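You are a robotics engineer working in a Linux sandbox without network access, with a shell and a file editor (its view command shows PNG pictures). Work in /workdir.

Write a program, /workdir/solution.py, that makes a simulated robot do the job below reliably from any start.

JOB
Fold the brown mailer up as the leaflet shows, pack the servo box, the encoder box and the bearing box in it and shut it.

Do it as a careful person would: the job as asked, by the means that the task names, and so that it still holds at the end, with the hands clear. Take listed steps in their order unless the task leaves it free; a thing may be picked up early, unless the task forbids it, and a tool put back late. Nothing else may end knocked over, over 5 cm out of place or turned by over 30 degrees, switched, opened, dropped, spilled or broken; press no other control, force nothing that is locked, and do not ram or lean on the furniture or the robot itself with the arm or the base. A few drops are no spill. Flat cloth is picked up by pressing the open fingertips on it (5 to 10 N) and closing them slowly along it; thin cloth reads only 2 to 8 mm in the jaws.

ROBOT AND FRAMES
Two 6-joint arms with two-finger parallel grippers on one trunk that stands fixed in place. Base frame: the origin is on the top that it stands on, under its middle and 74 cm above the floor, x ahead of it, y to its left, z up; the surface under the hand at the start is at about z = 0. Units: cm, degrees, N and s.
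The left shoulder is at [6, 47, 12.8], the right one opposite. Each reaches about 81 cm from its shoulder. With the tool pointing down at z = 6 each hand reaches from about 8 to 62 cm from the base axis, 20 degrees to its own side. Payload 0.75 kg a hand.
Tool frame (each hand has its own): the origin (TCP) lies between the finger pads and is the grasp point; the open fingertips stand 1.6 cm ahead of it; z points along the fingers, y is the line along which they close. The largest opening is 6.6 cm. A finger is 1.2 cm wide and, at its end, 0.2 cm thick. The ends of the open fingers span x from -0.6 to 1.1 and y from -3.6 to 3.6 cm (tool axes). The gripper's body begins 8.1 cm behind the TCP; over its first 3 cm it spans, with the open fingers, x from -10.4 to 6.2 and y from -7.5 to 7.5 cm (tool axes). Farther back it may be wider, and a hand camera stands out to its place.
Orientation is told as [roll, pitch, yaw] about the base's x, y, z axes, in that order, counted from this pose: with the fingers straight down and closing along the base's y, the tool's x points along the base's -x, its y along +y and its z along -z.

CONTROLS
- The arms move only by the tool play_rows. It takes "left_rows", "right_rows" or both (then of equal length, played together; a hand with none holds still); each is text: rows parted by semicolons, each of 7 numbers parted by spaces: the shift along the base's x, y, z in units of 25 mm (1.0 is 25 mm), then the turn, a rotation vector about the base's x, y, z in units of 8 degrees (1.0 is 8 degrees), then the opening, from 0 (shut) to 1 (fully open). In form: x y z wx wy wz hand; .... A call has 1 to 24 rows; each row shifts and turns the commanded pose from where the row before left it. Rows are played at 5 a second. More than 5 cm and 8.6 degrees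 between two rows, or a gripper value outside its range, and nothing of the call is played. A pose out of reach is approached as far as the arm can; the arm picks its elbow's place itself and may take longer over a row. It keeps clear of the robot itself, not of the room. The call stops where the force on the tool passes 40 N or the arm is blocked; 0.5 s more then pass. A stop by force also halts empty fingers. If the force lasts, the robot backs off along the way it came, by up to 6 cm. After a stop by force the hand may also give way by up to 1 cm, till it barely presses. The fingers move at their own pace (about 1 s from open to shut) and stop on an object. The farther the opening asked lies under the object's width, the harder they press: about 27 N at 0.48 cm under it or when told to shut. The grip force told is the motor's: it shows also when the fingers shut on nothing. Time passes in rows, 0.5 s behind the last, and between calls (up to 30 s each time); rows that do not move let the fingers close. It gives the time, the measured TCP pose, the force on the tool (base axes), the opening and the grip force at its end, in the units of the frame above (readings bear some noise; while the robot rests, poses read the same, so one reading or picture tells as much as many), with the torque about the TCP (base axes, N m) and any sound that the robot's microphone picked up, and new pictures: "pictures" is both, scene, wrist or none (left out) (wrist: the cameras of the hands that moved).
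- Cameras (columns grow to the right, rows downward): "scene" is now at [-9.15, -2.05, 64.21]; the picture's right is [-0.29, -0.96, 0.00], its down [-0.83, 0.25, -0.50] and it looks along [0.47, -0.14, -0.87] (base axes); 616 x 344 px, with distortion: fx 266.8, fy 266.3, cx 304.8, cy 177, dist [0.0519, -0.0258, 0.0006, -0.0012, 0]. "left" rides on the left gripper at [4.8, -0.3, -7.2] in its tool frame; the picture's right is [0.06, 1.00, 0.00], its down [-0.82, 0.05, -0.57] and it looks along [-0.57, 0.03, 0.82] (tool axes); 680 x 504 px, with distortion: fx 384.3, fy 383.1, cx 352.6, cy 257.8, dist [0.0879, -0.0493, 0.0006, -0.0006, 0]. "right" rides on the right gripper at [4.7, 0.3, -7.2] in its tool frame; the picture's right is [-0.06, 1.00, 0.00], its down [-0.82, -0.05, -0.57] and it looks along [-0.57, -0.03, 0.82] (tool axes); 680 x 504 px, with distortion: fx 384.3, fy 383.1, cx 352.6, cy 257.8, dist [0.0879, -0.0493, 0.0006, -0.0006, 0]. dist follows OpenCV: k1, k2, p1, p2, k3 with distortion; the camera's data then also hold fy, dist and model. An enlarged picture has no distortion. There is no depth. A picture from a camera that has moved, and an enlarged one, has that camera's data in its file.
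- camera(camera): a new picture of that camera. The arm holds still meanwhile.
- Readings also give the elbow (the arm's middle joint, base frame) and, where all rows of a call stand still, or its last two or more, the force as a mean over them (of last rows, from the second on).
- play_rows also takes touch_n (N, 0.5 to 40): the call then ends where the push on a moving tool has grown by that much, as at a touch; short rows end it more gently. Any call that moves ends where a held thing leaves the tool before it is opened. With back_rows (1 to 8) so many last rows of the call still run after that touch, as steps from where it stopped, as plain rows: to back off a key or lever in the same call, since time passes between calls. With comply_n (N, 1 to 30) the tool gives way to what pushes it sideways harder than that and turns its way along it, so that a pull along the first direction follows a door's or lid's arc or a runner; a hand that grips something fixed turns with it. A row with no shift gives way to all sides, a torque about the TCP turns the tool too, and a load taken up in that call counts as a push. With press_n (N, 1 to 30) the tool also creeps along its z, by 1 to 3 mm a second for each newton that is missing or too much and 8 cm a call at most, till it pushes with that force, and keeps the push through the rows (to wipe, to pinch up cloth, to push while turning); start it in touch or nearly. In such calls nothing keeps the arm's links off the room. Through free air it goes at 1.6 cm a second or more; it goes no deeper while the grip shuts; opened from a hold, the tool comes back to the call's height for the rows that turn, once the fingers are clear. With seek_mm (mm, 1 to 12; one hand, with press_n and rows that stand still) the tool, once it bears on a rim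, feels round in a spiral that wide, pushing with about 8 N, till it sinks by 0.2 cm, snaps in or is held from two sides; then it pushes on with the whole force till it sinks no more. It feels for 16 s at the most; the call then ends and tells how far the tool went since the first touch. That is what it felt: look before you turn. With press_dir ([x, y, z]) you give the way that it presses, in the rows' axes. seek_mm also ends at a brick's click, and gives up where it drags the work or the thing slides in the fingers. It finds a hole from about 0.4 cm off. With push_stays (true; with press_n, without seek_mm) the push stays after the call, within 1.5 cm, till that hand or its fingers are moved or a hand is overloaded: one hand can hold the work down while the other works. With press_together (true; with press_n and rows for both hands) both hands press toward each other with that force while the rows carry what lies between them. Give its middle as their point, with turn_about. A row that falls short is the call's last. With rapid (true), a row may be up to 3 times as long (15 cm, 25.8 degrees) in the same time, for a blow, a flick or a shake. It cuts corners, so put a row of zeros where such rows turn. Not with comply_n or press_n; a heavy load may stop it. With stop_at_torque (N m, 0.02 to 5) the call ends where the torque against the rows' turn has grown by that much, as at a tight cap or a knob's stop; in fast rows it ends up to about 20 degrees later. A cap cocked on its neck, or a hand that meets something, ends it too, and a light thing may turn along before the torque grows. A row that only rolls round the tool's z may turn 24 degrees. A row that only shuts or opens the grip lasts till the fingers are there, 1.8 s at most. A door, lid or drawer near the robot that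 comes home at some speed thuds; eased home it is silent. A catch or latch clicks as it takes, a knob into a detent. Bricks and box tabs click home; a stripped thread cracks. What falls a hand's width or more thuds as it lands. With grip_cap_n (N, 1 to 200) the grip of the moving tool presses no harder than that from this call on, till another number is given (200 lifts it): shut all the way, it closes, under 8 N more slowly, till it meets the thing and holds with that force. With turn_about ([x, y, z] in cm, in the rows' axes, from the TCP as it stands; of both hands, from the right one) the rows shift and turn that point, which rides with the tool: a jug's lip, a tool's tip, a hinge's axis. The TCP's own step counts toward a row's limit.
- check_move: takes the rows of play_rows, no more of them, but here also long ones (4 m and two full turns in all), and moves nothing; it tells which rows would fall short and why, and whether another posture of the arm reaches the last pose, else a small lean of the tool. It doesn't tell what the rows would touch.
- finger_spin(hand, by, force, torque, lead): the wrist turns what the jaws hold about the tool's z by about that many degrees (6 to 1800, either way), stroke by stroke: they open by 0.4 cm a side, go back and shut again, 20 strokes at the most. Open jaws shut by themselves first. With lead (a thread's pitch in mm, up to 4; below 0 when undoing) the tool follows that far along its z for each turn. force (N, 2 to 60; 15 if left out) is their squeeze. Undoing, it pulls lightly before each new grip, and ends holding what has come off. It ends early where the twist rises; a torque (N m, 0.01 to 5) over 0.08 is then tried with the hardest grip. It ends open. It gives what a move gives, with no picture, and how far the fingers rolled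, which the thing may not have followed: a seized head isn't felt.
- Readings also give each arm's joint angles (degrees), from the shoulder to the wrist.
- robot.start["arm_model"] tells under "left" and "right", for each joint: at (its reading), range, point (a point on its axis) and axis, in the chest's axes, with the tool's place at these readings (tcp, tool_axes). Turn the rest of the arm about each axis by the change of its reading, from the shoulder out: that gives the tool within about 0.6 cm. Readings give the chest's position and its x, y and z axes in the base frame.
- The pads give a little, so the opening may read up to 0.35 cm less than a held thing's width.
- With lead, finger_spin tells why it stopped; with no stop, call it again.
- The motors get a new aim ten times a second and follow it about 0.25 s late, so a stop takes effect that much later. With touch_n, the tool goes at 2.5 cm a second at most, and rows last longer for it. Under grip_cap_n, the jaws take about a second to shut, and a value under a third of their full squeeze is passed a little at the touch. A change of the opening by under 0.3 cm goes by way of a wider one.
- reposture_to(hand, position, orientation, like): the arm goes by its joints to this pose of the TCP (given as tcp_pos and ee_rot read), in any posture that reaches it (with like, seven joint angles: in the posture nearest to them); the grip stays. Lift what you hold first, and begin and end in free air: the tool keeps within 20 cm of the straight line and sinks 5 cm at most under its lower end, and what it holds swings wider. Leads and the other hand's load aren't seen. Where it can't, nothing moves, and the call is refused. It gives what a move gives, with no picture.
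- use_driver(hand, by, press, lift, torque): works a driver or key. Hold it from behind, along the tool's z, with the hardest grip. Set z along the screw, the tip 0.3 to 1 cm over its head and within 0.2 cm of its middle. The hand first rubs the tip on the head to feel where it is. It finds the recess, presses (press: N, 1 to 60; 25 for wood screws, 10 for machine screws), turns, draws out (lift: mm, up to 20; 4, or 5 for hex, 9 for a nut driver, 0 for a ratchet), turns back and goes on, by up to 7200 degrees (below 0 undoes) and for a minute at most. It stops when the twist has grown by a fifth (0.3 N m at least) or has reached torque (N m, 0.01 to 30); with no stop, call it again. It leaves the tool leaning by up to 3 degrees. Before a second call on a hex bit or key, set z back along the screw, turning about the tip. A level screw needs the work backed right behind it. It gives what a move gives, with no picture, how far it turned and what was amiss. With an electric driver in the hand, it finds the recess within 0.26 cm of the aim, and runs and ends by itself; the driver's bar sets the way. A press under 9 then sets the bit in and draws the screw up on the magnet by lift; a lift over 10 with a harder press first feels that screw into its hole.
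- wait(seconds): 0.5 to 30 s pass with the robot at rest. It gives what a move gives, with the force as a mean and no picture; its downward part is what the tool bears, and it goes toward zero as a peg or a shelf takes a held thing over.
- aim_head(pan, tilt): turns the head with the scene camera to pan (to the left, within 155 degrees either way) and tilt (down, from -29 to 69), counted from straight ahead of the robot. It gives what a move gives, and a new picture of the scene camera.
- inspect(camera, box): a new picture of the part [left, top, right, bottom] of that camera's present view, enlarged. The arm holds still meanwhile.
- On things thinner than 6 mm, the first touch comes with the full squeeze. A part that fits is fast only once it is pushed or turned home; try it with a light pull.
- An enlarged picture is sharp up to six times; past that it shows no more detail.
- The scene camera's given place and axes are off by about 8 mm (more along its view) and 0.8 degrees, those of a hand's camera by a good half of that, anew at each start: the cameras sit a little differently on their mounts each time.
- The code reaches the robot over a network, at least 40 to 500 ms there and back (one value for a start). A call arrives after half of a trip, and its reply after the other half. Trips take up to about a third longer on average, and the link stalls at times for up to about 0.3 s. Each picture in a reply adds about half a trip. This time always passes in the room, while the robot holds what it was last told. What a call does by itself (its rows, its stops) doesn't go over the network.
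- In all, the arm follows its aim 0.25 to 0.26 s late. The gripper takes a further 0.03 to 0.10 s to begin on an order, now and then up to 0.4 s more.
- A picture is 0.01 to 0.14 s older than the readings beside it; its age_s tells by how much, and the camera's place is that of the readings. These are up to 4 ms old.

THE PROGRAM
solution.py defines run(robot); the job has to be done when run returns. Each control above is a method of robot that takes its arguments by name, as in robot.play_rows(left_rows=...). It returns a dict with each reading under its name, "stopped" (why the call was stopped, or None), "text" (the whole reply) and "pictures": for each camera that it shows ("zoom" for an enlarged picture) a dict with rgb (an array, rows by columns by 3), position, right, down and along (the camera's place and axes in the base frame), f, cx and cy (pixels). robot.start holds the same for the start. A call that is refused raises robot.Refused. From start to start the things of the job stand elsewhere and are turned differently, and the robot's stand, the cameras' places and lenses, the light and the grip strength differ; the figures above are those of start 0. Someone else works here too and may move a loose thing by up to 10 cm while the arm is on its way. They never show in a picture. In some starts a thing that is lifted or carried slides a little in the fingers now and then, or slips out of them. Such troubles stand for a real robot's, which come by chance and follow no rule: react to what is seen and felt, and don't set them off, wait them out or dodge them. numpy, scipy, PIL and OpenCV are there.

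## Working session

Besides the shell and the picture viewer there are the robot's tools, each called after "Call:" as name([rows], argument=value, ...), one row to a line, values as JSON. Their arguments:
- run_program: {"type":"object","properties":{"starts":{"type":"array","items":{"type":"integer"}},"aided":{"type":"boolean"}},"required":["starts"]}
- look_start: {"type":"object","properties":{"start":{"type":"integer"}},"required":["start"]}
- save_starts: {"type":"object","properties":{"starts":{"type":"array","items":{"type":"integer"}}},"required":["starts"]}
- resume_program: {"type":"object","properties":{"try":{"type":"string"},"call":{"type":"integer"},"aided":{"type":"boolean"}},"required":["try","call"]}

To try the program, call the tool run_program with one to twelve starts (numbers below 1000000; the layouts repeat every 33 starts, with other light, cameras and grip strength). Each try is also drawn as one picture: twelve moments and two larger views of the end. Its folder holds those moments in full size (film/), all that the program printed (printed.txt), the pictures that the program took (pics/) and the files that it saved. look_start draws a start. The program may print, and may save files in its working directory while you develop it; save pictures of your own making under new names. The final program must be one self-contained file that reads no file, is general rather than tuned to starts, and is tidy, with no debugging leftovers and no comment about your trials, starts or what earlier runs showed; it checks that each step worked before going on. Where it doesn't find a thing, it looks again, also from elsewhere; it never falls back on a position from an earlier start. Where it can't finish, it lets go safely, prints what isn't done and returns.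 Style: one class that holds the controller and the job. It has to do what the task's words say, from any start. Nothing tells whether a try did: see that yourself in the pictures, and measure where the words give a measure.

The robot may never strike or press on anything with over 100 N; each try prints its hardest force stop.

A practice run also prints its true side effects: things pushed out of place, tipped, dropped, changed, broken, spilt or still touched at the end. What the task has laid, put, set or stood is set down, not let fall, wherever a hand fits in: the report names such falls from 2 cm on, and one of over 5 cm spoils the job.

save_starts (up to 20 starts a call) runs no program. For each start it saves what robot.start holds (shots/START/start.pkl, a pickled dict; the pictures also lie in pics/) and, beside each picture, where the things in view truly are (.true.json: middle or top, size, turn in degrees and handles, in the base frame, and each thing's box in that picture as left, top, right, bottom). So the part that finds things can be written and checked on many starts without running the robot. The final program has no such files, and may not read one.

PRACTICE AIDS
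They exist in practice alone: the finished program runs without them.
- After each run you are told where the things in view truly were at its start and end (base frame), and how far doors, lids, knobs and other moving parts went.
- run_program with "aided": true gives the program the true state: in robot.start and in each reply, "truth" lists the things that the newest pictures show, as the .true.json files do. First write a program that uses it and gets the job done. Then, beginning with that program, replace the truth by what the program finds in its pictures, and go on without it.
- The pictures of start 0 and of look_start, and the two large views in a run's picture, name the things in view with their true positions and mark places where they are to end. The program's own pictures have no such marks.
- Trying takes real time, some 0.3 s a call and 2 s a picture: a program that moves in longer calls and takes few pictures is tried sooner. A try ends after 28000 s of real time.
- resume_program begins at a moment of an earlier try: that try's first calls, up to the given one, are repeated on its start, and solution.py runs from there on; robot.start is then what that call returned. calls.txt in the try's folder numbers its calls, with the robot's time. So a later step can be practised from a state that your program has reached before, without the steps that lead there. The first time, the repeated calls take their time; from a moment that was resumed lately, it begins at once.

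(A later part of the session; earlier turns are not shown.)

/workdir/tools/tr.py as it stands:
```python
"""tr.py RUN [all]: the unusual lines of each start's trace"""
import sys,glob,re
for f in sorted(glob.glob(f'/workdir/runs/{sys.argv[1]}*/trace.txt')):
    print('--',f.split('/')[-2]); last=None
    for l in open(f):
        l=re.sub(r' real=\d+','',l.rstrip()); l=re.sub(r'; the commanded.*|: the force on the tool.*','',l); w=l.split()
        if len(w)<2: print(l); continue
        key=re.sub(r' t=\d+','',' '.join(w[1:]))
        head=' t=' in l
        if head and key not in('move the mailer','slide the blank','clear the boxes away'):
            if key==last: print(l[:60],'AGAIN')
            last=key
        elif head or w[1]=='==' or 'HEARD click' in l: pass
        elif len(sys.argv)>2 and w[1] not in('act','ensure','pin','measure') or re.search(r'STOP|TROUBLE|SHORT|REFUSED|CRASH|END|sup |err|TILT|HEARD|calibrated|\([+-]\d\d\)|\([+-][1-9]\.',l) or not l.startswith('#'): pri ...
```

Call:
run_program(starts=[11,18,4,7,10,3], aided=true)

```text
start 11: the program ran to its end; ended at 1644 s after 679 calls; force stops 1, the hardest at 40 N; side effects: none; picture: runs/063_start11/film.png
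truly, at the start (base frame, cm): brown mailer middle [17.3, 0.4, 0.2], turned 59.0 degrees; servo box middle [21.1, -35.5, 0.9], turned 94.0 degrees; brown mailer inside top [17.0, 0.6, 0.3], turned 59.0 degrees; encoder box middle [19.8, 27.8, 0.8], turned -87.0 degrees; bearing box middle [11.0, 34.3, 0.8], turned -148.0 degrees; brown mailer front wall middle [26.1, -4.9, 0.2], turned to 0.0 degrees (shut 90.0, open 0.0); brown mailer right front ear middle [33.0, 6.8, 0.2], turned to -0.0 degrees (shut 90.0, open 0.0); brown mailer left front ear middle [19.1, -16.4, 0.2], turned to -0.0 degrees (shut 90.0, open 0.0); brown mailer right inner wall middle [28.8, 19.7, 0.2], turned to 0.0 degrees (shut 90.0, open 0.0); brown mailer right outer wall middle [24.7, 12.9, 0.2], turned to -0.0 degrees (shut 90.0, open 0.0); brown mailer right wall top middle [26.8, 16.3, 0.2], turned to 0.0 degrees (shut 90.0, open 0.0); brown mailer left outer wall middle [9.9, -12.0, 0.2], turned to 0.0 degrees (shut 90.0, open 0.0); brown mailer back wall middle [8.4, 5.7, 0.2], turned to -0.0 degrees (shut 90.0, open 0.0); brown mailer left wall top middle [7.8, -15.5, 0.2], turned to 0.0 degrees (shut 90.0, open 0.0); brown mailer right back ear middle [15.5, 17.2, 0.2], turned to 0.0 degrees (shut 90.0, open 0.0); brown mailer left inner wall middle [5.8, -18.8, 0.2], turned to 0.0 degrees (shut 90.0, open 0.0)
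truly, at the end (base frame, cm): brown mailer middle [22.9, -2.9, 0.2], turned 91.0 degrees; servo box middle [23.5, -8.3, 1.2], turned -179.0 degrees; brown mailer inside top [22.5, -2.9, 0.3], turned 91.0 degrees; encoder box middle [23.3, -2.6, 1.1], turned 0.0 degrees; bearing box middle [23.5, 2.7, 1.1], turned -180.0 degrees; brown mailer left wall top middle [23.0, -13.4, 7.5], turned to 80.1 degrees (shut 90.0, open 0.0); brown mailer left outer wall middle [23.0, -13.8, 3.8], turned to 89.7 degrees (shut 90.0, open 0.0); brown mailer left inner wall middle [23.0, -13.1, 4.0], turned to 99.2 degrees (shut 90.0, open 0.0); brown mailer left lid wing middle [22.9, -12.5, 4.5], turned to 92.9 degrees (shut 90.0, open 0.0); brown mailer right wall top middle [22.7, 7.6, 7.5], turned to 83.5 degrees (shut 90.0, open 0.0); brown mailer right outer wall middle [22.7, 7.9, 3.8], turned to 89.7 degrees (shut 90.0, open 0.0); brown mailer right inner wall middle [22.7, 7.2, 3.9], turned to 95.9 degrees (shut 90.0, open 0.0); brown mailer right lid wing middle [22.7, 6.8, 4.5], turned to 90.4 degrees (shut 90.0, open 0.0); brown mailer lid middle [22.8, -2.9, 7.2], turned to 91.0 degrees (shut 90.0, open 0.0); brown mailer front wall middle [29.6, -2.8, 3.8], turned to 89.2 degrees (shut 90.0, open 0.0)
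truly, parts that move: brown mailer front wall turns from 90 (shut) to 0 (open) degrees: 0 at the start, -2.3 to 159.2 on the way, 89.2 at the end; brown mailer right front ear turns from 90 (shut) to 0 (open) degrees: -0 at the start, -67.6 to 148.5 on the way, 89.6 at the end; brown mailer left front ear turns from 90 (shut) to 0 (open) degrees: -0 at the start, -67.6 to 149.9 on the way, 89.6 at the end; brown mailer right inner wall turns from 90 (shut) to 0 (open) degrees: 0 at the start, 0 to 110.3 on the way, 95.9 at the end; brown mailer right outer wall turns from 90 (shut) to 0 (open) degrees: -0 at the start, -1 to 90.3 on the way, 89.7 at the end; brown mailer right wall top turns from 90 (shut) to 0 (open) degrees: 0 at the start, 0 to 99.5 on the way, 83.5 at the end; brown mailer left outer wall turns from 90 (shut) to 0 (open) degrees: 0 at the start, -0.1 to 90.3 on the way, 89.7 at the end; brown mailer back wall turns from 90 (shut) to 0 (open) degrees: -0 at the start, -1.4 to 157.4 on the way, 91 at the end
clear the boxes away: stopped in row 18 (left hand): the force on the tool passed its limit at 40 N (the readings are from after the stop); the commanded pose is now the measured one
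The mailer is folded, packed and shut.

start 18: the program ran to its end; ended at 1205 s after 552 calls; force stops 6, the hardest at 46 N; side effects: none; picture: runs/063_start18/film.png
truly, at the start (base frame, cm): brown mailer middle [21.1, -5.9, 0.2], turned 108.0 degrees; servo box middle [21.4, -45.8, 0.9], turned -12.0 degrees; brown mailer inside top [20.7, -6.0, 0.3], turned 108.0 degrees; encoder box middle [22.3, 29.8, 0.8], turned 150.0 degrees; bearing box middle [3.5, 23.1, 0.8], turned -82.0 degrees; brown mailer left inner wall middle [28.0, -27.2, 0.2], turned to 0.0 degrees (shut 90.0, open 0.0); brown mailer left front ear middle [34.9, -15.6, 0.2], turned to -0.0 degrees (shut 90.0, open 0.0); brown mailer right front ear middle [26.6, 10.1, 0.2], turned to -0.0 degrees (shut 90.0, open 0.0); brown mailer left wall top middle [26.8, -23.4, 0.2], turned to 0.0 degrees (shut 90.0, open 0.0); brown mailer left outer wall middle [25.6, -19.7, 0.2], turned to 0.0 degrees (shut 90.0, open 0.0); brown mailer front wall middle [30.9, -2.7, 0.2], turned to 0.0 degrees (shut 90.0, open 0.0); brown mailer right outer wall middle [16.6, 7.9, 0.2], turned to -0.0 degrees (shut 90.0, open 0.0); brown mailer right wall top middle [15.4, 11.7, 0.2], turned to 0.0 degrees (shut 90.0, open 0.0); brown mailer right inner wall middle [14.2, 15.5, 0.2], turned to 0.0 degrees (shut 90.0, open 0.0); brown mailer left back ear middle [15.6, -21.8, 0.2], turned to 0.0 degrees (shut 90.0, open 0.0); brown mailer right back ear middle [7.3, 3.8, 0.2], turned to 0.0 degrees (shut 90.0, open 0.0)
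truly, at the end (base frame, cm): brown mailer middle [29.0, 4.4, 0.2], turned 91.0 degrees; servo box middle [28.1, -52.0, 0.9], turned 1.0 degrees; brown mailer inside top [28.6, 4.4, 0.3], turned 91.0 degrees; encoder box middle [27.6, 52.2, 0.8], turned -180.0 degrees; bearing box middle [28.0, 42.6, 0.8], turned 0.0 degrees; brown mailer right inner wall middle [28.4, 26.8, 0.2], turned to 0.4 degrees (shut 90.0, open 0.0); brown mailer right lid wing middle [21.2, 16.7, 14.0], turned to -0.7 degrees (shut 90.0, open 0.0); brown mailer right wall top middle [28.5, 22.9, 0.2], turned to 0.5 degrees (shut 90.0, open 0.0); brown mailer right outer wall middle [28.6, 18.9, 0.2], turned to -0.0 degrees (shut 90.0, open 0.0); brown mailer right back ear middle [25.0, 14.8, 3.8], turned to 89.6 degrees (shut 90.0, open 0.0); brown mailer right front ear middle [32.3, 15.0, 3.6], turned to 90.0 degrees (shut 90.0, open 0.0); brown mailer left wall top middle [29.3, -11.0, 6.2], turned to 42.5 degrees (shut 90.0, open 0.0); brown mailer left lid wing middle [21.5, -8.2, 14.0], turned to -5.7 degrees (shut 90.0, open 0.0); brown mailer left inner wall middle [29.3, -7.6, 7.7], turned to 67.2 degrees (shut 90.0, open 0.0); brown mailer left outer wall middle [29.3, -8.8, 3.0], turned to 51.0 degrees (shut 90.0, open 0.0); brown mailer tuck flap middle [20.6, 4.2, 23.6], turned to -0.0 degrees (shut 90.0, open 0.0)
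truly, parts that move: brown mailer left inner wall turns from 90 (shut) to 0 (open) degrees: 0 at the start, -0.1 to 112.4 on the way, 67.2 at the end; brown mailer left front ear turns from 90 (shut) to 0 (open) degrees: -0 at the start, -63.6 to 149.2 on the way, 89.1 at the end; brown mailer right front ear turns from 90 (shut) to 0 (open) degrees: -0 at the start, -63.6 to 151.6 on the way, 90 at the end; brown mailer left wall top turns from 90 (shut) to 0 (open) degrees: 0 at the start, -0.1 to 77.5 on the way, 42.5 at the end; brown mailer left outer wall turns from 90 (shut) to 0 (open) degrees: 0 at the start, -0.1 to 90.5 on the way, 51 at the end; brown mailer front wall turns from 90 (shut) to 0 (open) degrees: 0 at the start, -2.3 to 157.9 on the way, 90.7 at the end; brown mailer right outer wall turns from 90 (shut) to 0 (open) degrees: -0 at the start, -1.4 to 2.3 on the way, -0 at the end; brown mailer right wall top turns from 90 (shut) to 0 (open) degrees: 0 at the start, 0 to 1.8 on the way, 0.5 at the end
slide the blank: stopped in row 5 (left hand): the force on the tool passed its limit at 40 N (the readings are from after the stop); the commanded pose is now the measured one
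slide the blank: stopped in row 5 (left hand): the force on the tool passed its limit at 40 N (the readings are from after the stop); the commanded pose is now the measured one
slide the blank: stopped in row 4 (left hand): the force on the tool passed its limit at 40 N (the readings are from after the stop); the commanded pose is now the measured one
slide the blank: stopped in row 5 (left hand): the force on the tool passed its limit at 40 N (the readings are from after the stop); the commanded pose is now the measured one
lift the back wall: could not slide the blank
slide the blank: stopped in row 5 (left hand): the force on the tool passed its limit at 40 N (the readings are from after the stop); the commanded pose is now the measured one
lock the right side wall: stopped in row 2 (right hand): the force on the tool passed its limit at 46 N (the readings are from after the stop); the commanded pose is now the measured one
Stopped, could not lock the right side wall. Not done: locking the side walls, folding the lid's flaps, packing the boxes, shutting the lid.

start 4: the program ran to its end; ended at 247 s after 135 calls; force stops 0; side effects: none; picture: runs/063_start4/film.png
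truly, at the start (base frame, cm): brown mailer middle [22.0, -3.1, 0.2], turned 85.0 degrees; servo box middle [19.5, -35.8, 0.9], turned -45.0 degrees; brown mailer inside top [21.6, -3.1, 0.3], turned 85.0 degrees; encoder box middle [18.9, 27.8, 0.8], turned 60.0 degrees; bearing box middle [26.8, 29.1, 0.8], turned -69.0 degrees; brown mailer left front ear middle [31.0, -17.4, 0.2], turned to -0.0 degrees (shut 90.0, open 0.0); brown mailer front wall middle [32.2, -4.0, 0.2], turned to 0.0 degrees (shut 90.0, open 0.0); brown mailer right inner wall middle [23.9, 19.2, 0.2], turned to 0.0 degrees (shut 90.0, open 0.0); brown mailer right wall top middle [23.5, 15.3, 0.2], turned to 0.0 degrees (shut 90.0, open 0.0); brown mailer left outer wall middle [20.8, -17.6, 0.2], turned to 0.0 degrees (shut 90.0, open 0.0); brown mailer right front ear middle [33.2, 9.5, 0.2], turned to -0.0 degrees (shut 90.0, open 0.0); brown mailer right outer wall middle [23.2, 11.3, 0.2], turned to -0.0 degrees (shut 90.0, open 0.0); brown mailer left wall top middle [20.4, -21.5, 0.2], turned to 0.0 degrees (shut 90.0, open 0.0); brown mailer left inner wall middle [20.1, -25.4, 0.2], turned to 0.0 degrees (shut 90.0, open 0.0); brown mailer right back ear middle [13.0, 11.2, 0.2], turned to 0.0 degrees (shut 90.0, open 0.0); brown mailer left back ear middle [10.7, -15.7, 0.2], turned to 0.0 degrees (shut 90.0, open 0.0)
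truly, at the end (base frame, cm): brown mailer middle [22.0, -3.1, 0.2], turned 85.0 degrees; servo box middle [19.5, -35.8, 0.9], turned -45.0 degrees; brown mailer inside top [21.6, -3.1, 0.3], turned 85.0 degrees; encoder box middle [18.9, 27.8, 0.8], turned 60.0 degrees; bearing box middle [27.7, 52.1, 0.8], turned 0.0 degrees; brown mailer left inner wall middle [20.1, -25.4, 0.2], turned to 0.0 degrees (shut 90.0, open 0.0); brown mailer left wall top middle [20.4, -21.5, 0.2], turned to 0.0 degrees (shut 90.0, open 0.0); brown mailer right inner wall middle [23.9, 19.2, 0.2], turned to 0.0 degrees (shut 90.0, open 0.0); brown mailer left front ear middle [31.0, -17.4, 0.2], turned to -0.0 degrees (shut 90.0, open 0.0); brown mailer left outer wall middle [20.8, -17.6, 0.2], turned to 0.0 degrees (shut 90.0, open 0.0); brown mailer right wall top middle [23.5, 15.3, 0.2], turned to 0.0 degrees (shut 90.0, open 0.0); brown mailer right outer wall middle [23.2, 11.3, 0.2], turned to -0.0 degrees (shut 90.0, open 0.0); brown mailer left back ear middle [10.7, -15.7, 0.2], turned to 0.0 degrees (shut 90.0, open 0.0); brown mailer right front ear middle [33.2, 9.5, 0.2], turned to -0.0 degrees (shut 90.0, open 0.0); brown mailer right back ear middle [13.0, 11.2, 0.2], turned to 0.0 degrees (shut 90.0, open 0.0); brown mailer front wall middle [32.2, -4.0, 0.2], turned to 0.0 degrees (shut 90.0, open 0.0)
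truly, parts that move: brown mailer left front ear turns from 90 (shut) to 0 (open) degrees: -0 at the start, -0 to -0 on the way, -0 at the end; brown mailer front wall turns from 90 (shut) to 0 (open) degrees: 0 at the start, 0 to 0 on the way, 0 at the end; brown mailer right inner wall turns from 90 (shut) to 0 (open) degrees: 0 at the start, 0 to 0 on the way, 0 at the end; brown mailer right wall top turns from 90 (shut) to 0 (open) degrees: 0 at the start, 0 to 0 on the way, 0 at the end; brown mailer left outer wall turns from 90 (shut) to 0 (open) degrees: 0 at the start, 0 to 0 on the way, 0 at the end; brown mailer right front ear turns from 90 (shut) to 0 (open) degrees: -0 at the start, -0 to -0 on the way, -0 at the end; brown mailer right outer wall turns from 90 (shut) to 0 (open) degrees: -0 at the start, -0 to -0 on the way, -0 at the end; brown mailer left wall top turns from 90 (shut) to 0 (open) degrees: 0 at the start, 0 to 0 on the way, 0 at the end
clear the boxes away: the right hand falls short of its way
clear the boxes away: the right hand falls short of its way
clear the boxes away: the right hand falls short of its way
clear the boxes away: the right hand falls short of its way
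clear the boxes away: the right hand falls short of its way
clear the boxes away: the right hand falls short of its way
Stopped, could not clear the boxes away. Not done: making room on the table, raising the front and back wall, folding the ears, locking the side walls, folding the lid's flaps, packing the boxes, shutting the lid.

start 7: the program ran to its end; ended at 544 s after 218 calls; force stops 2, the hardest at 40 N; side effects: none; picture: runs/063_start7/film.png
truly, at the start (base frame, cm): brown mailer middle [14.7, 15.3, 0.2], turned 107.0 degrees; servo box middle [24.1, -34.7, 0.9], turned 23.0 degrees; brown mailer inside top [14.3, 15.2, 0.3], turned 107.0 degrees; encoder box middle [26.7, 40.9, 0.8], turned -166.0 degrees; bearing box middle [31.2, 25.5, 0.8], turned 90.0 degrees; brown mailer left front ear middle [28.3, 5.3, 0.2], turned to -0.0 degrees (shut 90.0, open 0.0); brown mailer left wall top middle [20.0, -2.4, 0.2], turned to 0.0 degrees (shut 90.0, open 0.0); brown mailer left outer wall middle [18.8, 1.4, 0.2], turned to 0.0 degrees (shut 90.0, open 0.0); brown mailer left inner wall middle [21.1, -6.2, 0.2], turned to 0.0 degrees (shut 90.0, open 0.0); brown mailer front wall middle [24.5, 18.2, 0.2], turned to 0.0 degrees (shut 90.0, open 0.0); brown mailer left back ear middle [8.8, -0.6, 0.2], turned to 0.0 degrees (shut 90.0, open 0.0); brown mailer back wall middle [4.8, 12.3, 0.2], turned to -0.0 degrees (shut 90.0, open 0.0); brown mailer right front ear middle [20.5, 31.2, 0.2], turned to -0.0 degrees (shut 90.0, open 0.0); brown mailer left lid wing middle [-1.4, -2.5, 0.2], turned to 0.0 degrees (shut 90.0, open 0.0); brown mailer right outer wall middle [10.5, 29.2, 0.2], turned to -0.0 degrees (shut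 90.0, open 0.0); brown mailer right wall top middle [9.3, 33.0, 0.2], turned to 0.0 degrees (shut 90.0, open 0.0)
truly, at the end (base frame, cm): brown mailer middle [34.4, -16.9, 0.5], turned 41.0 degrees; servo box middle [28.1, -51.6, 0.9], turned 1.0 degrees; brown mailer inside top [34.1, -16.6, 0.6], turned 41.0 degrees; encoder box middle [26.7, 40.9, 0.8], turned -166.0 degrees; bearing box middle [27.4, 52.2, 0.8], turned -1.0 degrees; brown mailer left front ear middle [30.8, -33.5, 1.0], turned to 0.9 degrees (shut 90.0, open 0.0); brown mailer left inner wall middle [17.5, -31.6, 0.5], turned to 0.1 degrees (shut 90.0, open 0.0); brown mailer left wall top middle [20.4, -29.1, 0.5], turned to 0.9 degrees (shut 90.0, open 0.0); brown mailer left outer wall middle [23.4, -26.4, 0.5], turned to 0.0 degrees (shut 90.0, open 0.0); brown mailer front wall middle [41.1, -24.7, 0.9], turned to 0.2 degrees (shut 90.0, open 0.0); brown mailer left back ear middle [17.5, -18.1, 0.5], turned to -0.0 degrees (shut 90.0, open 0.0); brown mailer back wall middle [27.6, -9.2, 0.5], turned to 8.3 degrees (shut 90.0, open 0.0); brown mailer right front ear middle [51.2, -15.8, 0.9], turned to -0.0 degrees (shut 90.0, open 0.0); brown mailer right lid wing middle [30.4, 6.7, 1.2], turned to -1.5 degrees (shut 90.0, open 0.0); brown mailer left lid wing middle [11.6, -9.7, 1.3], turned to 0.3 degrees (shut 90.0, open 0.0); brown mailer tuck flap middle [14.6, 5.8, 2.0], turned to -0.0 degrees (shut 90.0, open 0.0)
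truly, parts that move: brown mailer left front ear turns from 90 (shut) to 0 (open) degrees: -0 at the start, -0 to 1.2 on the way, 0.9 at the end; brown mailer left wall top turns from 90 (shut) to 0 (open) degrees: 0 at the start, 0 to 1.4 on the way, 0.9 at the end; brown mailer left outer wall turns from 90 (shut) to 0 (open) degrees: 0 at the start, -2.3 to 3 on the way, 0 at the end; brown mailer left inner wall turns from 90 (shut) to 0 (open) degrees: 0 at the start, 0 to 0.1 on the way, 0.1 at the end; brown mailer front wall turns from 90 (shut) to 0 (open) degrees: 0 at the start, -1.4 to 0.2 on the way, 0.2 at the end; brown mailer left back ear turns from 90 (shut) to 0 (open) degrees: 0 at the start, 0 to 0.4 on the way, -0 at the end; brown mailer back wall turns from 90 (shut) to 0 (open) degrees: -0 at the start, -1.2 to 105.9 on the way, 8.3 at the end; brown mailer right front ear turns from 90 (shut) to 0 (open) degrees: -0 at the start, -0 to -0 on the way, -0 at the end
fold the back wall up: stopped in row 2 (right hand): the force on the tool passed its limit at 40 N (the readings are from after the stop); the commanded pose is now the measured one
slide the blank: stopped in row 20 (left hand): the force on the tool passed its limit at 40 N (the readings are from after the stop); the commanded pose is now the measured one
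fold the back wall up: the mailer is not seen as it should be
Stopped, could not fold the back wall up. Not done: raising the front and back wall, folding the ears, locking the side walls, folding the lid's flaps, packing the boxes, shutting the lid.

start 10: the program ran to its end; ended at 1851 s after 686 calls; force stops 0; side effects: none; picture: runs/063_start10/film.png
truly, at the start (base frame, cm): brown mailer middle [16.7, -12.8, 0.2], turned 75.0 degrees; servo box middle [20.8, -47.6, 0.9], turned 126.0 degrees; brown mailer inside top [16.3, -12.7, 0.3], turned 75.0 degrees; encoder box middle [24.7, 35.5, 0.8], turned 27.0 degrees; bearing box middle [17.0, 21.7, 0.8], turned -72.0 degrees; brown mailer right front ear middle [30.1, -2.5, 0.2], turned to -0.0 degrees (shut 90.0, open 0.0); brown mailer right inner wall middle [22.7, 8.8, 0.2], turned to 0.0 degrees (shut 90.0, open 0.0); brown mailer right wall top middle [21.6, 5.0, 0.2], turned to 0.0 degrees (shut 90.0, open 0.0); brown mailer right outer wall middle [20.5, 1.2, 0.2], turned to -0.0 degrees (shut 90.0, open 0.0); brown mailer left front ear middle [22.9, -28.5, 0.2], turned to -0.0 degrees (shut 90.0, open 0.0); brown mailer front wall middle [26.6, -15.5, 0.2], turned to 0.0 degrees (shut 90.0, open 0.0); brown mailer left outer wall middle [12.8, -26.8, 0.2], turned to 0.0 degrees (shut 90.0, open 0.0); brown mailer right back ear middle [10.5, 2.9, 0.2], turned to 0.0 degrees (shut 90.0, open 0.0); brown mailer left wall top middle [11.7, -30.6, 0.2], turned to 0.0 degrees (shut 90.0, open 0.0); brown mailer left inner wall middle [10.7, -34.4, 0.2], turned to 0.0 degrees (shut 90.0, open 0.0); brown mailer back wall middle [6.7, -10.0, 0.2], turned to -0.0 degrees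 (shut 90.0, open 0.0)
truly, at the end (base frame, cm): brown mailer middle [22.3, -2.7, 0.2], turned 90.0 degrees; servo box middle [22.9, -8.0, 1.2], turned -180.0 degrees; brown mailer inside top [21.9, -2.7, 0.3], turned 90.0 degrees; encoder box middle [23.0, -2.4, 1.1], turned -1.0 degrees; bearing box middle [22.8, 3.0, 1.1], turned -1.0 degrees; brown mailer left wall top middle [22.2, -13.2, 7.5], turned to 78.4 degrees (shut 90.0, open 0.0); brown mailer left outer wall middle [22.2, -13.6, 3.8], turned to 89.7 degrees (shut 90.0, open 0.0); brown mailer left inner wall middle [22.2, -12.9, 4.0], turned to 100.9 degrees (shut 90.0, open 0.0); brown mailer left lid wing middle [22.2, -12.2, 4.5], turned to 93.5 degrees (shut 90.0, open 0.0); brown mailer right wall top middle [22.3, 7.8, 7.5], turned to 82.3 degrees (shut 90.0, open 0.0); brown mailer right outer wall middle [22.3, 8.1, 3.8], turned to 89.7 degrees (shut 90.0, open 0.0); brown mailer right inner wall middle [22.3, 7.4, 3.9], turned to 97.1 degrees (shut 90.0, open 0.0); brown mailer right lid wing middle [22.3, 6.8, 4.5], turned to 94.4 degrees (shut 90.0, open 0.0); brown mailer lid middle [22.3, -2.7, 7.2], turned to 91.0 degrees (shut 90.0, open 0.0); brown mailer front wall middle [29.0, -2.8, 3.8], turned to 89.2 degrees (shut 90.0, open 0.0); brown mailer tuck flap middle [28.7, -2.7, 3.7], turned to 88.7 degrees (shut 90.0, open 0.0)
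truly, parts that move: brown mailer right front ear turns from 90 (shut) to 0 (open) degrees: -0 at the start, -65.4 to 148.8 on the way, 89.6 at the end; brown mailer right inner wall turns from 90 (shut) to 0 (open) degrees: 0 at the start, 0 to 110.1 on the way, 97.1 at the end; brown mailer right wall top turns from 90 (shut) to 0 (open) degrees: 0 at the start, 0 to 97.7 on the way, 82.3 at the end; brown mailer right outer wall turns from 90 (shut) to 0 (open) degrees: -0 at the start, -1.1 to 90.3 on the way, 89.7 at the end; brown mailer left front ear turns from 90 (shut) to 0 (open) degrees: -0 at the start, -65.4 to 152.5 on the way, 89.6 at the end; brown mailer front wall turns from 90 (shut) to 0 (open) degrees: 0 at the start, -1.7 to 158.2 on the way, 89.2 at the end; brown mailer left outer wall turns from 90 (shut) to 0 (open) degrees: 0 at the start, -0.1 to 90.3 on the way, 89.7 at the end; brown mailer right back ear turns from 90 (shut) to 0 (open) degrees: 0 at the start, -59.3 to 149.8 on the way, 89.6 at the end
The mailer is folded, packed and shut.

start 3: the program ran to its end; ended at 1469 s after 645 calls; force stops 0; side effects: none; picture: runs/063_start3/film.png
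truly, at the start (base frame, cm): brown mailer middle [26.9, -11.2, 0.2], turned 112.0 degrees; servo box middle [20.1, -45.0, 0.9], turned -133.0 degrees; brown mailer inside top [26.5, -11.3, 0.3], turned 112.0 degrees; encoder box middle [22.8, 25.1, 0.8], turned -129.0 degrees; bearing box middle [10.3, 32.3, 0.8], turned -127.0 degrees; brown mailer right front ear middle [31.3, 5.1, 0.2], turned to -0.0 degrees (shut 90.0, open 0.0); brown mailer left outer wall middle [32.2, -24.6, 0.2], turned to 0.0 degrees (shut 90.0, open 0.0); brown mailer right outer wall middle [21.5, 2.3, 0.2], turned to -0.0 degrees (shut 90.0, open 0.0); brown mailer left front ear middle [41.3, -20.0, 0.2], turned to -0.0 degrees (shut 90.0, open 0.0); brown mailer left wall top middle [33.7, -28.4, 0.2], turned to 0.0 degrees (shut 90.0, open 0.0); brown mailer right wall top middle [20.0, 6.0, 0.2], turned to 0.0 degrees (shut 90.0, open 0.0); brown mailer front wall middle [36.4, -7.4, 0.2], turned to 0.0 degrees (shut 90.0, open 0.0); brown mailer right inner wall middle [18.6, 9.7, 0.2], turned to 0.0 degrees (shut 90.0, open 0.0); brown mailer left inner wall middle [35.1, -32.0, 0.2], turned to 0.0 degrees (shut 90.0, open 0.0); brown mailer left back ear middle [22.4, -27.5, 0.2], turned to 0.0 degrees (shut 90.0, open 0.0); brown mailer back wall middle [17.3, -15.0, 0.2], turned to -0.0 degrees (shut 90.0, open 0.0)
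truly, at the end (base frame, cm): brown mailer middle [22.6, -2.8, 0.2], turned 91.0 degrees; servo box middle [23.3, -8.1, 1.2], turned -179.0 degrees; brown mailer inside top [22.2, -2.8, 0.3], turned 91.0 degrees; encoder box middle [23.4, -2.6, 1.1], turned -179.0 degrees; bearing box middle [23.4, 2.7, 1.1], turned 180.0 degrees; brown mailer left wall top middle [22.8, -13.3, 7.5], turned to 82.8 degrees (shut 90.0, open 0.0); brown mailer left outer wall middle [22.8, -13.7, 3.8], turned to 89.7 degrees (shut 90.0, open 0.0); brown mailer left inner wall middle [22.8, -12.9, 3.9], turned to 96.6 degrees (shut 90.0, open 0.0); brown mailer left lid wing middle [22.7, -12.4, 4.5], turned to 92.2 degrees (shut 90.0, open 0.0); brown mailer right wall top middle [22.5, 7.7, 7.5], turned to 81.9 degrees (shut 90.0, open 0.0); brown mailer right outer wall middle [22.4, 8.0, 3.8], turned to 89.7 degrees (shut 90.0, open 0.0); brown mailer right inner wall middle [22.5, 7.3, 3.9], turned to 97.4 degrees (shut 90.0, open 0.0); brown mailer right lid wing middle [22.4, 6.5, 4.5], turned to 98.8 degrees (shut 90.0, open 0.0); brown mailer lid middle [22.6, -2.8, 7.2], turned to 91.0 degrees (shut 90.0, open 0.0); brown mailer front wall middle [29.3, -2.7, 3.8], turned to 89.2 degrees (shut 90.0, open 0.0); brown mailer tuck flap middle [29.0, -2.7, 3.7], turned to 88.7 degrees (shut 90.0, open 0.0)
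truly, parts that move: brown mailer right front ear turns from 90 (shut) to 0 (open) degrees: -0 at the start, -68.6 to 148.2 on the way, 89.6 at the end; brown mailer left outer wall turns from 90 (shut) to 0 (open) degrees: 0 at the start, -0.1 to 90.3 on the way, 89.7 at the end; brown mailer right outer wall turns from 90 (shut) to 0 (open) degrees: -0 at the start, -1.1 to 90.3 on the way, 89.7 at the end; brown mailer left front ear turns from 90 (shut) to 0 (open) degrees: -0 at the start, -68.6 to 149.6 on the way, 89.6 at the end; brown mailer left wall top turns from 90 (shut) to 0 (open) degrees: 0 at the start, 0 to 99.1 on the way, 82.8 at the end; brown mailer right wall top turns from 90 (shut) to 0 (open) degrees: 0 at the start, 0 to 99.2 on the way, 81.9 at the end; brown mailer front wall turns from 90 (shut) to 0 (open) degrees: 0 at the start, -2 to 159.6 on the way, 89.2 at the end; brown mailer right inner wall turns from 90 (shut) to 0 (open) degrees: 0 at the start, -0.1 to 109.5 on the way, 97.4 at the end
The mailer is folded, packed and shut.
```

```bash
cd /workdir; python3 tools/tr.py 063
```

```text
-- 063_start10
#52 calibrated True edge 34.0 [0.1 0.3 0.4] [-1.4  0.6 -0.5  0.7  3.5 -2.9] [ 0.6  0.4 -0.7  0.5 -0.5 -3. ]
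#58    encoder box left err [-0.8  0.3] 0.0 like 0.76
#161    measure_b x=29.7 y=-20.3(+0.4) yaw=2 back=53 LbackE=-3(-10) RbackE=-12(-12)
#173    act x=26.2 y=-13.1(+0.4) yaw=-7 LbackE!8 RbackE!0 sup 0.85
#175    act x=25.3 y=-11.9(+0.4) yaw=-9 LbackE!8 RbackE!0 sup 0.83
#182    ensure x=25.2 y=-11.8(+0.3) yaw=-10 LbackE!8 RbackE!0 sup 0.82
#189    pin x=25.3 y=-11.6(+0.4) yaw=-9 LbackE!8 RbackE!0 sup 0.84
#317    act x=29.8 y=-3.5(+0.4) yaw=-2  TILT 1
#322    ensure x=29.7 y=3.1(+0.4) yaw=3 sup 0.80
#413 lock the right side wall t=1134 AGAIN
#425    measure_s x=29.4 y=3.3(+0.4) yaw=2 Router=89 Rtop=65(-15) Rinner=80(-19)
#425 lock the right side wall t=1157 AGAIN
#452 lock the right side wall t=1224 AGAIN
#469    act x=29.3 y=3.4(+0.4) yaw=0  TILT 1
#487 STOP ['roll_side', 'raise_sides'] in row 7 (left hand): the held thing left the tool
#488 STOP ['roll_side', 'raise_sides'] in row 1 (left hand): the held thing left the tool
#529 fold the left wing in t=1421 AGAIN
#624    encoder box left err [-1.2  0.3] 1.0 like 0.86
#626    encoder box left err [-1.   0.4] 0.0 like 0.74
#644    bearing box left err [-0.9  0.4] 1.0 like 0.89
#664 SHORT ['lower_lid', 'shut'] left  row 6 (row 6: the arm would meet the robot's body; short by 1.3 cm and
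#686 END x=22 y=-3 yaw=0 tilt=0 LfrontE=90 Linner=97 Ltop=82 Louter=90 RfrontE=90 front=89 Router=90 LbackE=90 Rtop=78 Rinner=101 back=91 RbackE=90 Lwing=94 lid=91 Rwing=94 tuck=89
-- 063_start11
#57 calibrated True edge 33.6 [ 0.2 -0.1 -0.7] [ 0.2 -0.2 -0.2  1.7 -1.9 -0.8] [-1.6 -0.5  0.7  2.5  1.  -0. ]
#99 STOP ['draw_out', 'pick'] in row 18 (left hand)
#99 TROUBLE stopped in row 18 (left hand)
#328    ensure x=29.4(+0.3) y=3.6(-0.3) yaw=3 sup 0.82
#420 lock the right side wall t=1045 AGAIN
#455 STOP ['roll_side', 'raise_sides'] in row 7 (left hand): the held thing left the tool
#470    measure_s x=29.3 y=-3.9(-0.3) yaw=-2 Louter=90 Ltop=64(-16) Linner=80(-19)
#470 lock the left side wall t=1146 AGAIN
#497    measure_s x=29.2 y=-4.2(-0.3) yaw=-1 Louter=91 Ltop=82 Linner=104(+8) sup 0.84
#497 lock the left side wall t=1205 AGAIN
#510    measure_s x=29.3 y=-4.2(-0.4) yaw=-1 Louter=90 Ltop=82 Linner=104(+8) sup 0.84
#551 SHORT ['go', 'press'] left  row 14 (row 14: the arm would meet the other arm; short by 0.5 cm and
#617    encoder box left err [ 0.8 -0.6] -1.0 like 0.86
#619    encoder box left err [ 0.8 -0.6] -1.0 like 0.80
#679 END x=23 y=-3 yaw=1 tilt=0 front=89 LfrontE=90 RfrontE=90 Linner=96 Louter=90 Ltop=84 Router=90 back=91 Rtop=80 LbackE=90 Rinner=99 Lwing=90 lid=91 RbackE=90 Rwing=93 tuck=89
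-- 063_start18
#52 calibrated True edge 34.0 [ 0.1 -0.  -0.3] [ 0.  -0.   0.1  0.5 -0.5 -0.9] [-1.  -0.3 -0.1  2.1  1.1 -0.7]
#112 STOP ['drag', 'lift_back_wall'] in row 5 (left hand)
#112 TROUBLE stopped in row 5 (left hand)
#127 STOP ['drag', 'lift_back_wall'] in row 5 (left hand)
#127 TROUBLE stopped in row 5 (left hand)
#142 STOP ['drag', 'lift_back_wall'] in row 4 (left hand)
#142 TROUBLE stopped in row 4 (left hand)
#157 STOP ['drag', 'lift_back_wall'] in row 5 (left hand)
#157 TROUBLE stopped in row 5 (left hand)
#164 TROUBLE could not slide the blank ['lift_back_wall', 'drag', 'ensure', 'ensure']
#165 lift the back wall t=295 AGAIN
#173 STOP ['drag', 'lift_back_wall'] in row 5 (left hand)
#173 TROUBLE stopped in row 5 (left hand)
#229    measure_b x=29.6 y=-20.5 yaw=5 back=48(-3) LbackE=11(+3) RbackE=-18(-18) sup 0.82
#241    act x=26.5 y=-13.5 yaw=-5 RbackE!0 sup 0.82
#243    act x=25.5 y=-12.0 yaw=-9 RbackE!0 sup 0.81
#245    act x=25.3 y=-11.7 yaw=-10 RbackE!0 sup 0.81
#252    ensure x=25.2 y=-11.7 yaw=-10 RbackE!0 sup 0.81
#259    pin x=25.3 y=-11.5 yaw=-10 RbackE!0 sup 0.82
#384    act x=29.9 y=-3.5 yaw=-4  TILT 1
#388    ensure x=29.8 y=3.2 yaw=3 sup 0.80
#478    measure_s x=29.3 y=4.1 yaw=2 Router=51 Rtop=28(-14) Rinner=76(+10)
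#478 lock the right side wall t=1027 AGAIN
#488 STOP ['roll_side', 'raise_sides'] in row 2 (right hand)
#488 TROUBLE stopped in row 2 (right hand)
#496    measure_s x=29.4 y=3.9 yaw=2 Router=52(-32) Rtop=49(+7) Rinner=57(-9) sup 0.83
#496 lock the right side wall t=1074 AGAIN
#524    measure_s x=29.2 y=4.1 yaw=2 Router=91 Rtop=64(-6) Rinner=80(-29)
#524 lock the right side wall t=1145 AGAIN
#551    measure_s x=29.1 y=4.3 yaw=1 Router=52 Rtop=50(+8) Rinner=58(-9) sup 0.83
#552 END x=29 y=4 yaw=1 tilt=0 Rinner=67 RfrontE=89 LfrontE=90 Rtop=42 Router=51 front=91 Louter=-0 Ltop=0 Linner=0 RbackE=87 LbackE=90 back=88 Rwing=-6 lid=-4 Lwing=-1 tuck=-0
-- 063_start3
#47 calibrated True edge 39.3 [ 0.3  0.  -0.6] [ 0.7  0.3  0.2 -1.7 -2.2  1.6] [-0.  -0.1  0.4 -0.4 -1.1  1.5]
#64    encoder box scene err [ 0.7 -0.1] 0.0 like 0.58
#91    encoder box scene err [ 0.7 -0.1] 0.0 like 0.58
#118    encoder box scene err [ 0.8 -0.1] 2.0 like 0.58
#322    ensure x=31.0(+0.5) y=2.4 yaw=4 sup 0.82
#402 STOP ['roll_side', 'raise_sides'] in row 7 (right hand): the held thing left the tool
#441 STOP ['roll_side', 'raise_sides'] in row 7 (left hand): the held thing left the tool
#483 fold the left wing in t=1082 AGAIN
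#493 fold the left wing in t=1121 AGAIN
#580    encoder box scene err [ 0.7 -0.1] 0.0 like 0.59
#645 END x=23 y=-3 yaw=1 tilt=0 LfrontE=90 Router=90 Louter=90 RfrontE=90 Rtop=83 Ltop=82 front=89 Linner=97 Rinner=97 RbackE=90 back=91 Rwing=92 lid=91 tuck=89 LbackE=90 Lwing=99
-- 063_start4
#51 calibrated True edge 34.0 [ 0.1 -0.1  0.2] [ 0.7 -0.   0.2 -2.  -0.6  1. ] [ 0.7  0.2 -0.5 -1.5 -0.1  1.4]
#75 SHORT ['pick', 'move_one'] right row 1 (row 1: the arm would meet the robot's body; short by 0.6 cm and
#76 SHORT ['pick', 'move_one'] right row 1 (row 1: the arm would meet the robot's body; short by 0.8 cm and
#76 TROUBLE the right hand falls short of its way ['move_one', 'pick', 'move', 'play']
#86 SHORT ['pick', 'move_one'] right row 1 (row 1: the arm would meet the robot's body; short by 0.9 cm and
#87 SHORT ['pick', 'move_one'] right row 1 (row 1: the arm would meet the robot's body; short by 0.7 cm and
#87 TROUBLE the right hand falls short of its way ['move_one', 'pick', 'move', 'play']
#97 SHORT ['pick', 'move_one'] right row 1 (row 1: the arm would meet the robot's body; short by 0.9 cm and
#98 SHORT ['pick', 'move_one'] right row 1 (row 1: the arm would meet the robot's body; short by 0.7 cm and
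#98 TROUBLE the right hand falls short of its way ['move_one', 'pick', 'move', 'play']
#108 SHORT ['pick', 'move_one'] right row 1 (row 1: the arm would meet the robot's body; short by 0.7 cm and
#109 SHORT ['pick', 'move_one'] right row 1 (row 1: the arm would meet the robot's body; short by 0.7 cm and
#109 TROUBLE the right hand falls short of its way ['move_one', 'pick', 'move', 'play']
#119 SHORT ['pick', 'move_one'] right row 1 (row 1: the arm would meet the robot's body; short by 0.5 cm and
#120 SHORT ['pick', 'move_one'] right row 1 (row 1: the arm would meet the robot's body; short by 0.7 cm and
#120 TROUBLE the right hand falls short of its way ['move_one', 'pick', 'move', 'play']
#131 SHORT ['pick', 'move_one'] right row 1 (row 1: the arm would meet the robot's body; short by 0.8 cm and
#131 TROUBLE the right hand falls short of its way ['move_one', 'pick', 'move', 'play']
#135 END x=22 y=-3 yaw=-5 tilt=0 RfrontE=-0 front=0 Linner=0 Ltop=0 Router=0 LfrontE=-0 Louter=-0 Rtop=0 Rinner=0 LbackE=0 RbackE=0 back=-0 lid=-0 Lwing=0 Rwing=0 tuck=-0
-- 063_start7
#50 calibrated True edge 34.0 [ 0.3 -0.3 -0.8] [ 0.9 -0.4 -0.  -0.7 -1.5 -0.4] [ 0.6  0.7 -0.6 -3.3  1.   0.1]
#68    measure x=15.0(+0.3) y=15.0(-0.3) yaw=16 sup 0.84
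#85    measure x=15.0(+0.3) y=15.0(-0.3) yaw=16 sup 0.84
#134    measure_b x=30.3 y=-20.3(-0.4) yaw=6 back=52 LbackE=9 RbackE=-10(-10)
#163 STOP ['go', 'fold_back_wall'] in row 2 (right hand)
#163 TROUBLE stopped in row 2 (right hand)
#167    measure_b x=25.3 y=-11.8(-0.4) yaw=-9 back=49 LbackE=-32(-39) RbackE=-23(-23) sup 0.82
#167 fold the back wall up t=390 AGAIN
#174    pin x=25.4 y=-11.6(-0.3) yaw=-9 LbackE!8 RbackE!0 sup 0.82
#195    measure_b x=37.4 y=-17.1(-0.4) yaw=-54 back=55 LbackE=-8(-18) RbackE=-1
#195 fold the back wall up t=467 AGAIN
#205 STOP ['drag', 'fold_back_wall'] in row 20 (left hand)
#205 TROUBLE stopped in row 20 (left hand)
#213    ensure x=37.4(+3.0) y=-17.1 yaw=-54(-5) back!8 LbackE!-36 Louter!-37 sup 0.49 TILT 3
#213 TROUBLE the mailer is not seen as it should be ['<lambda>', 'fold_back_wall', 'drag', 'ensure', 'ensure']
#216    measure_b x=34.5 y=-17.4(-0.5) yaw=-49 back=4(-4) LbackE=-37 RbackE=0 Louter!-37 sup 0.72 TILT 3
#218 END x=34 y=-17 yaw=-49 tilt=3 RfrontE=1 Rtop=1 Router=0 Rinner=0 front=0 RbackE=-0 back=8 LfrontE=-0 Rwing=0 Louter=-37 Ltop=0 Linner=0 LbackE=-36 lid=-2 Lwing=-2 tuck=-0
```

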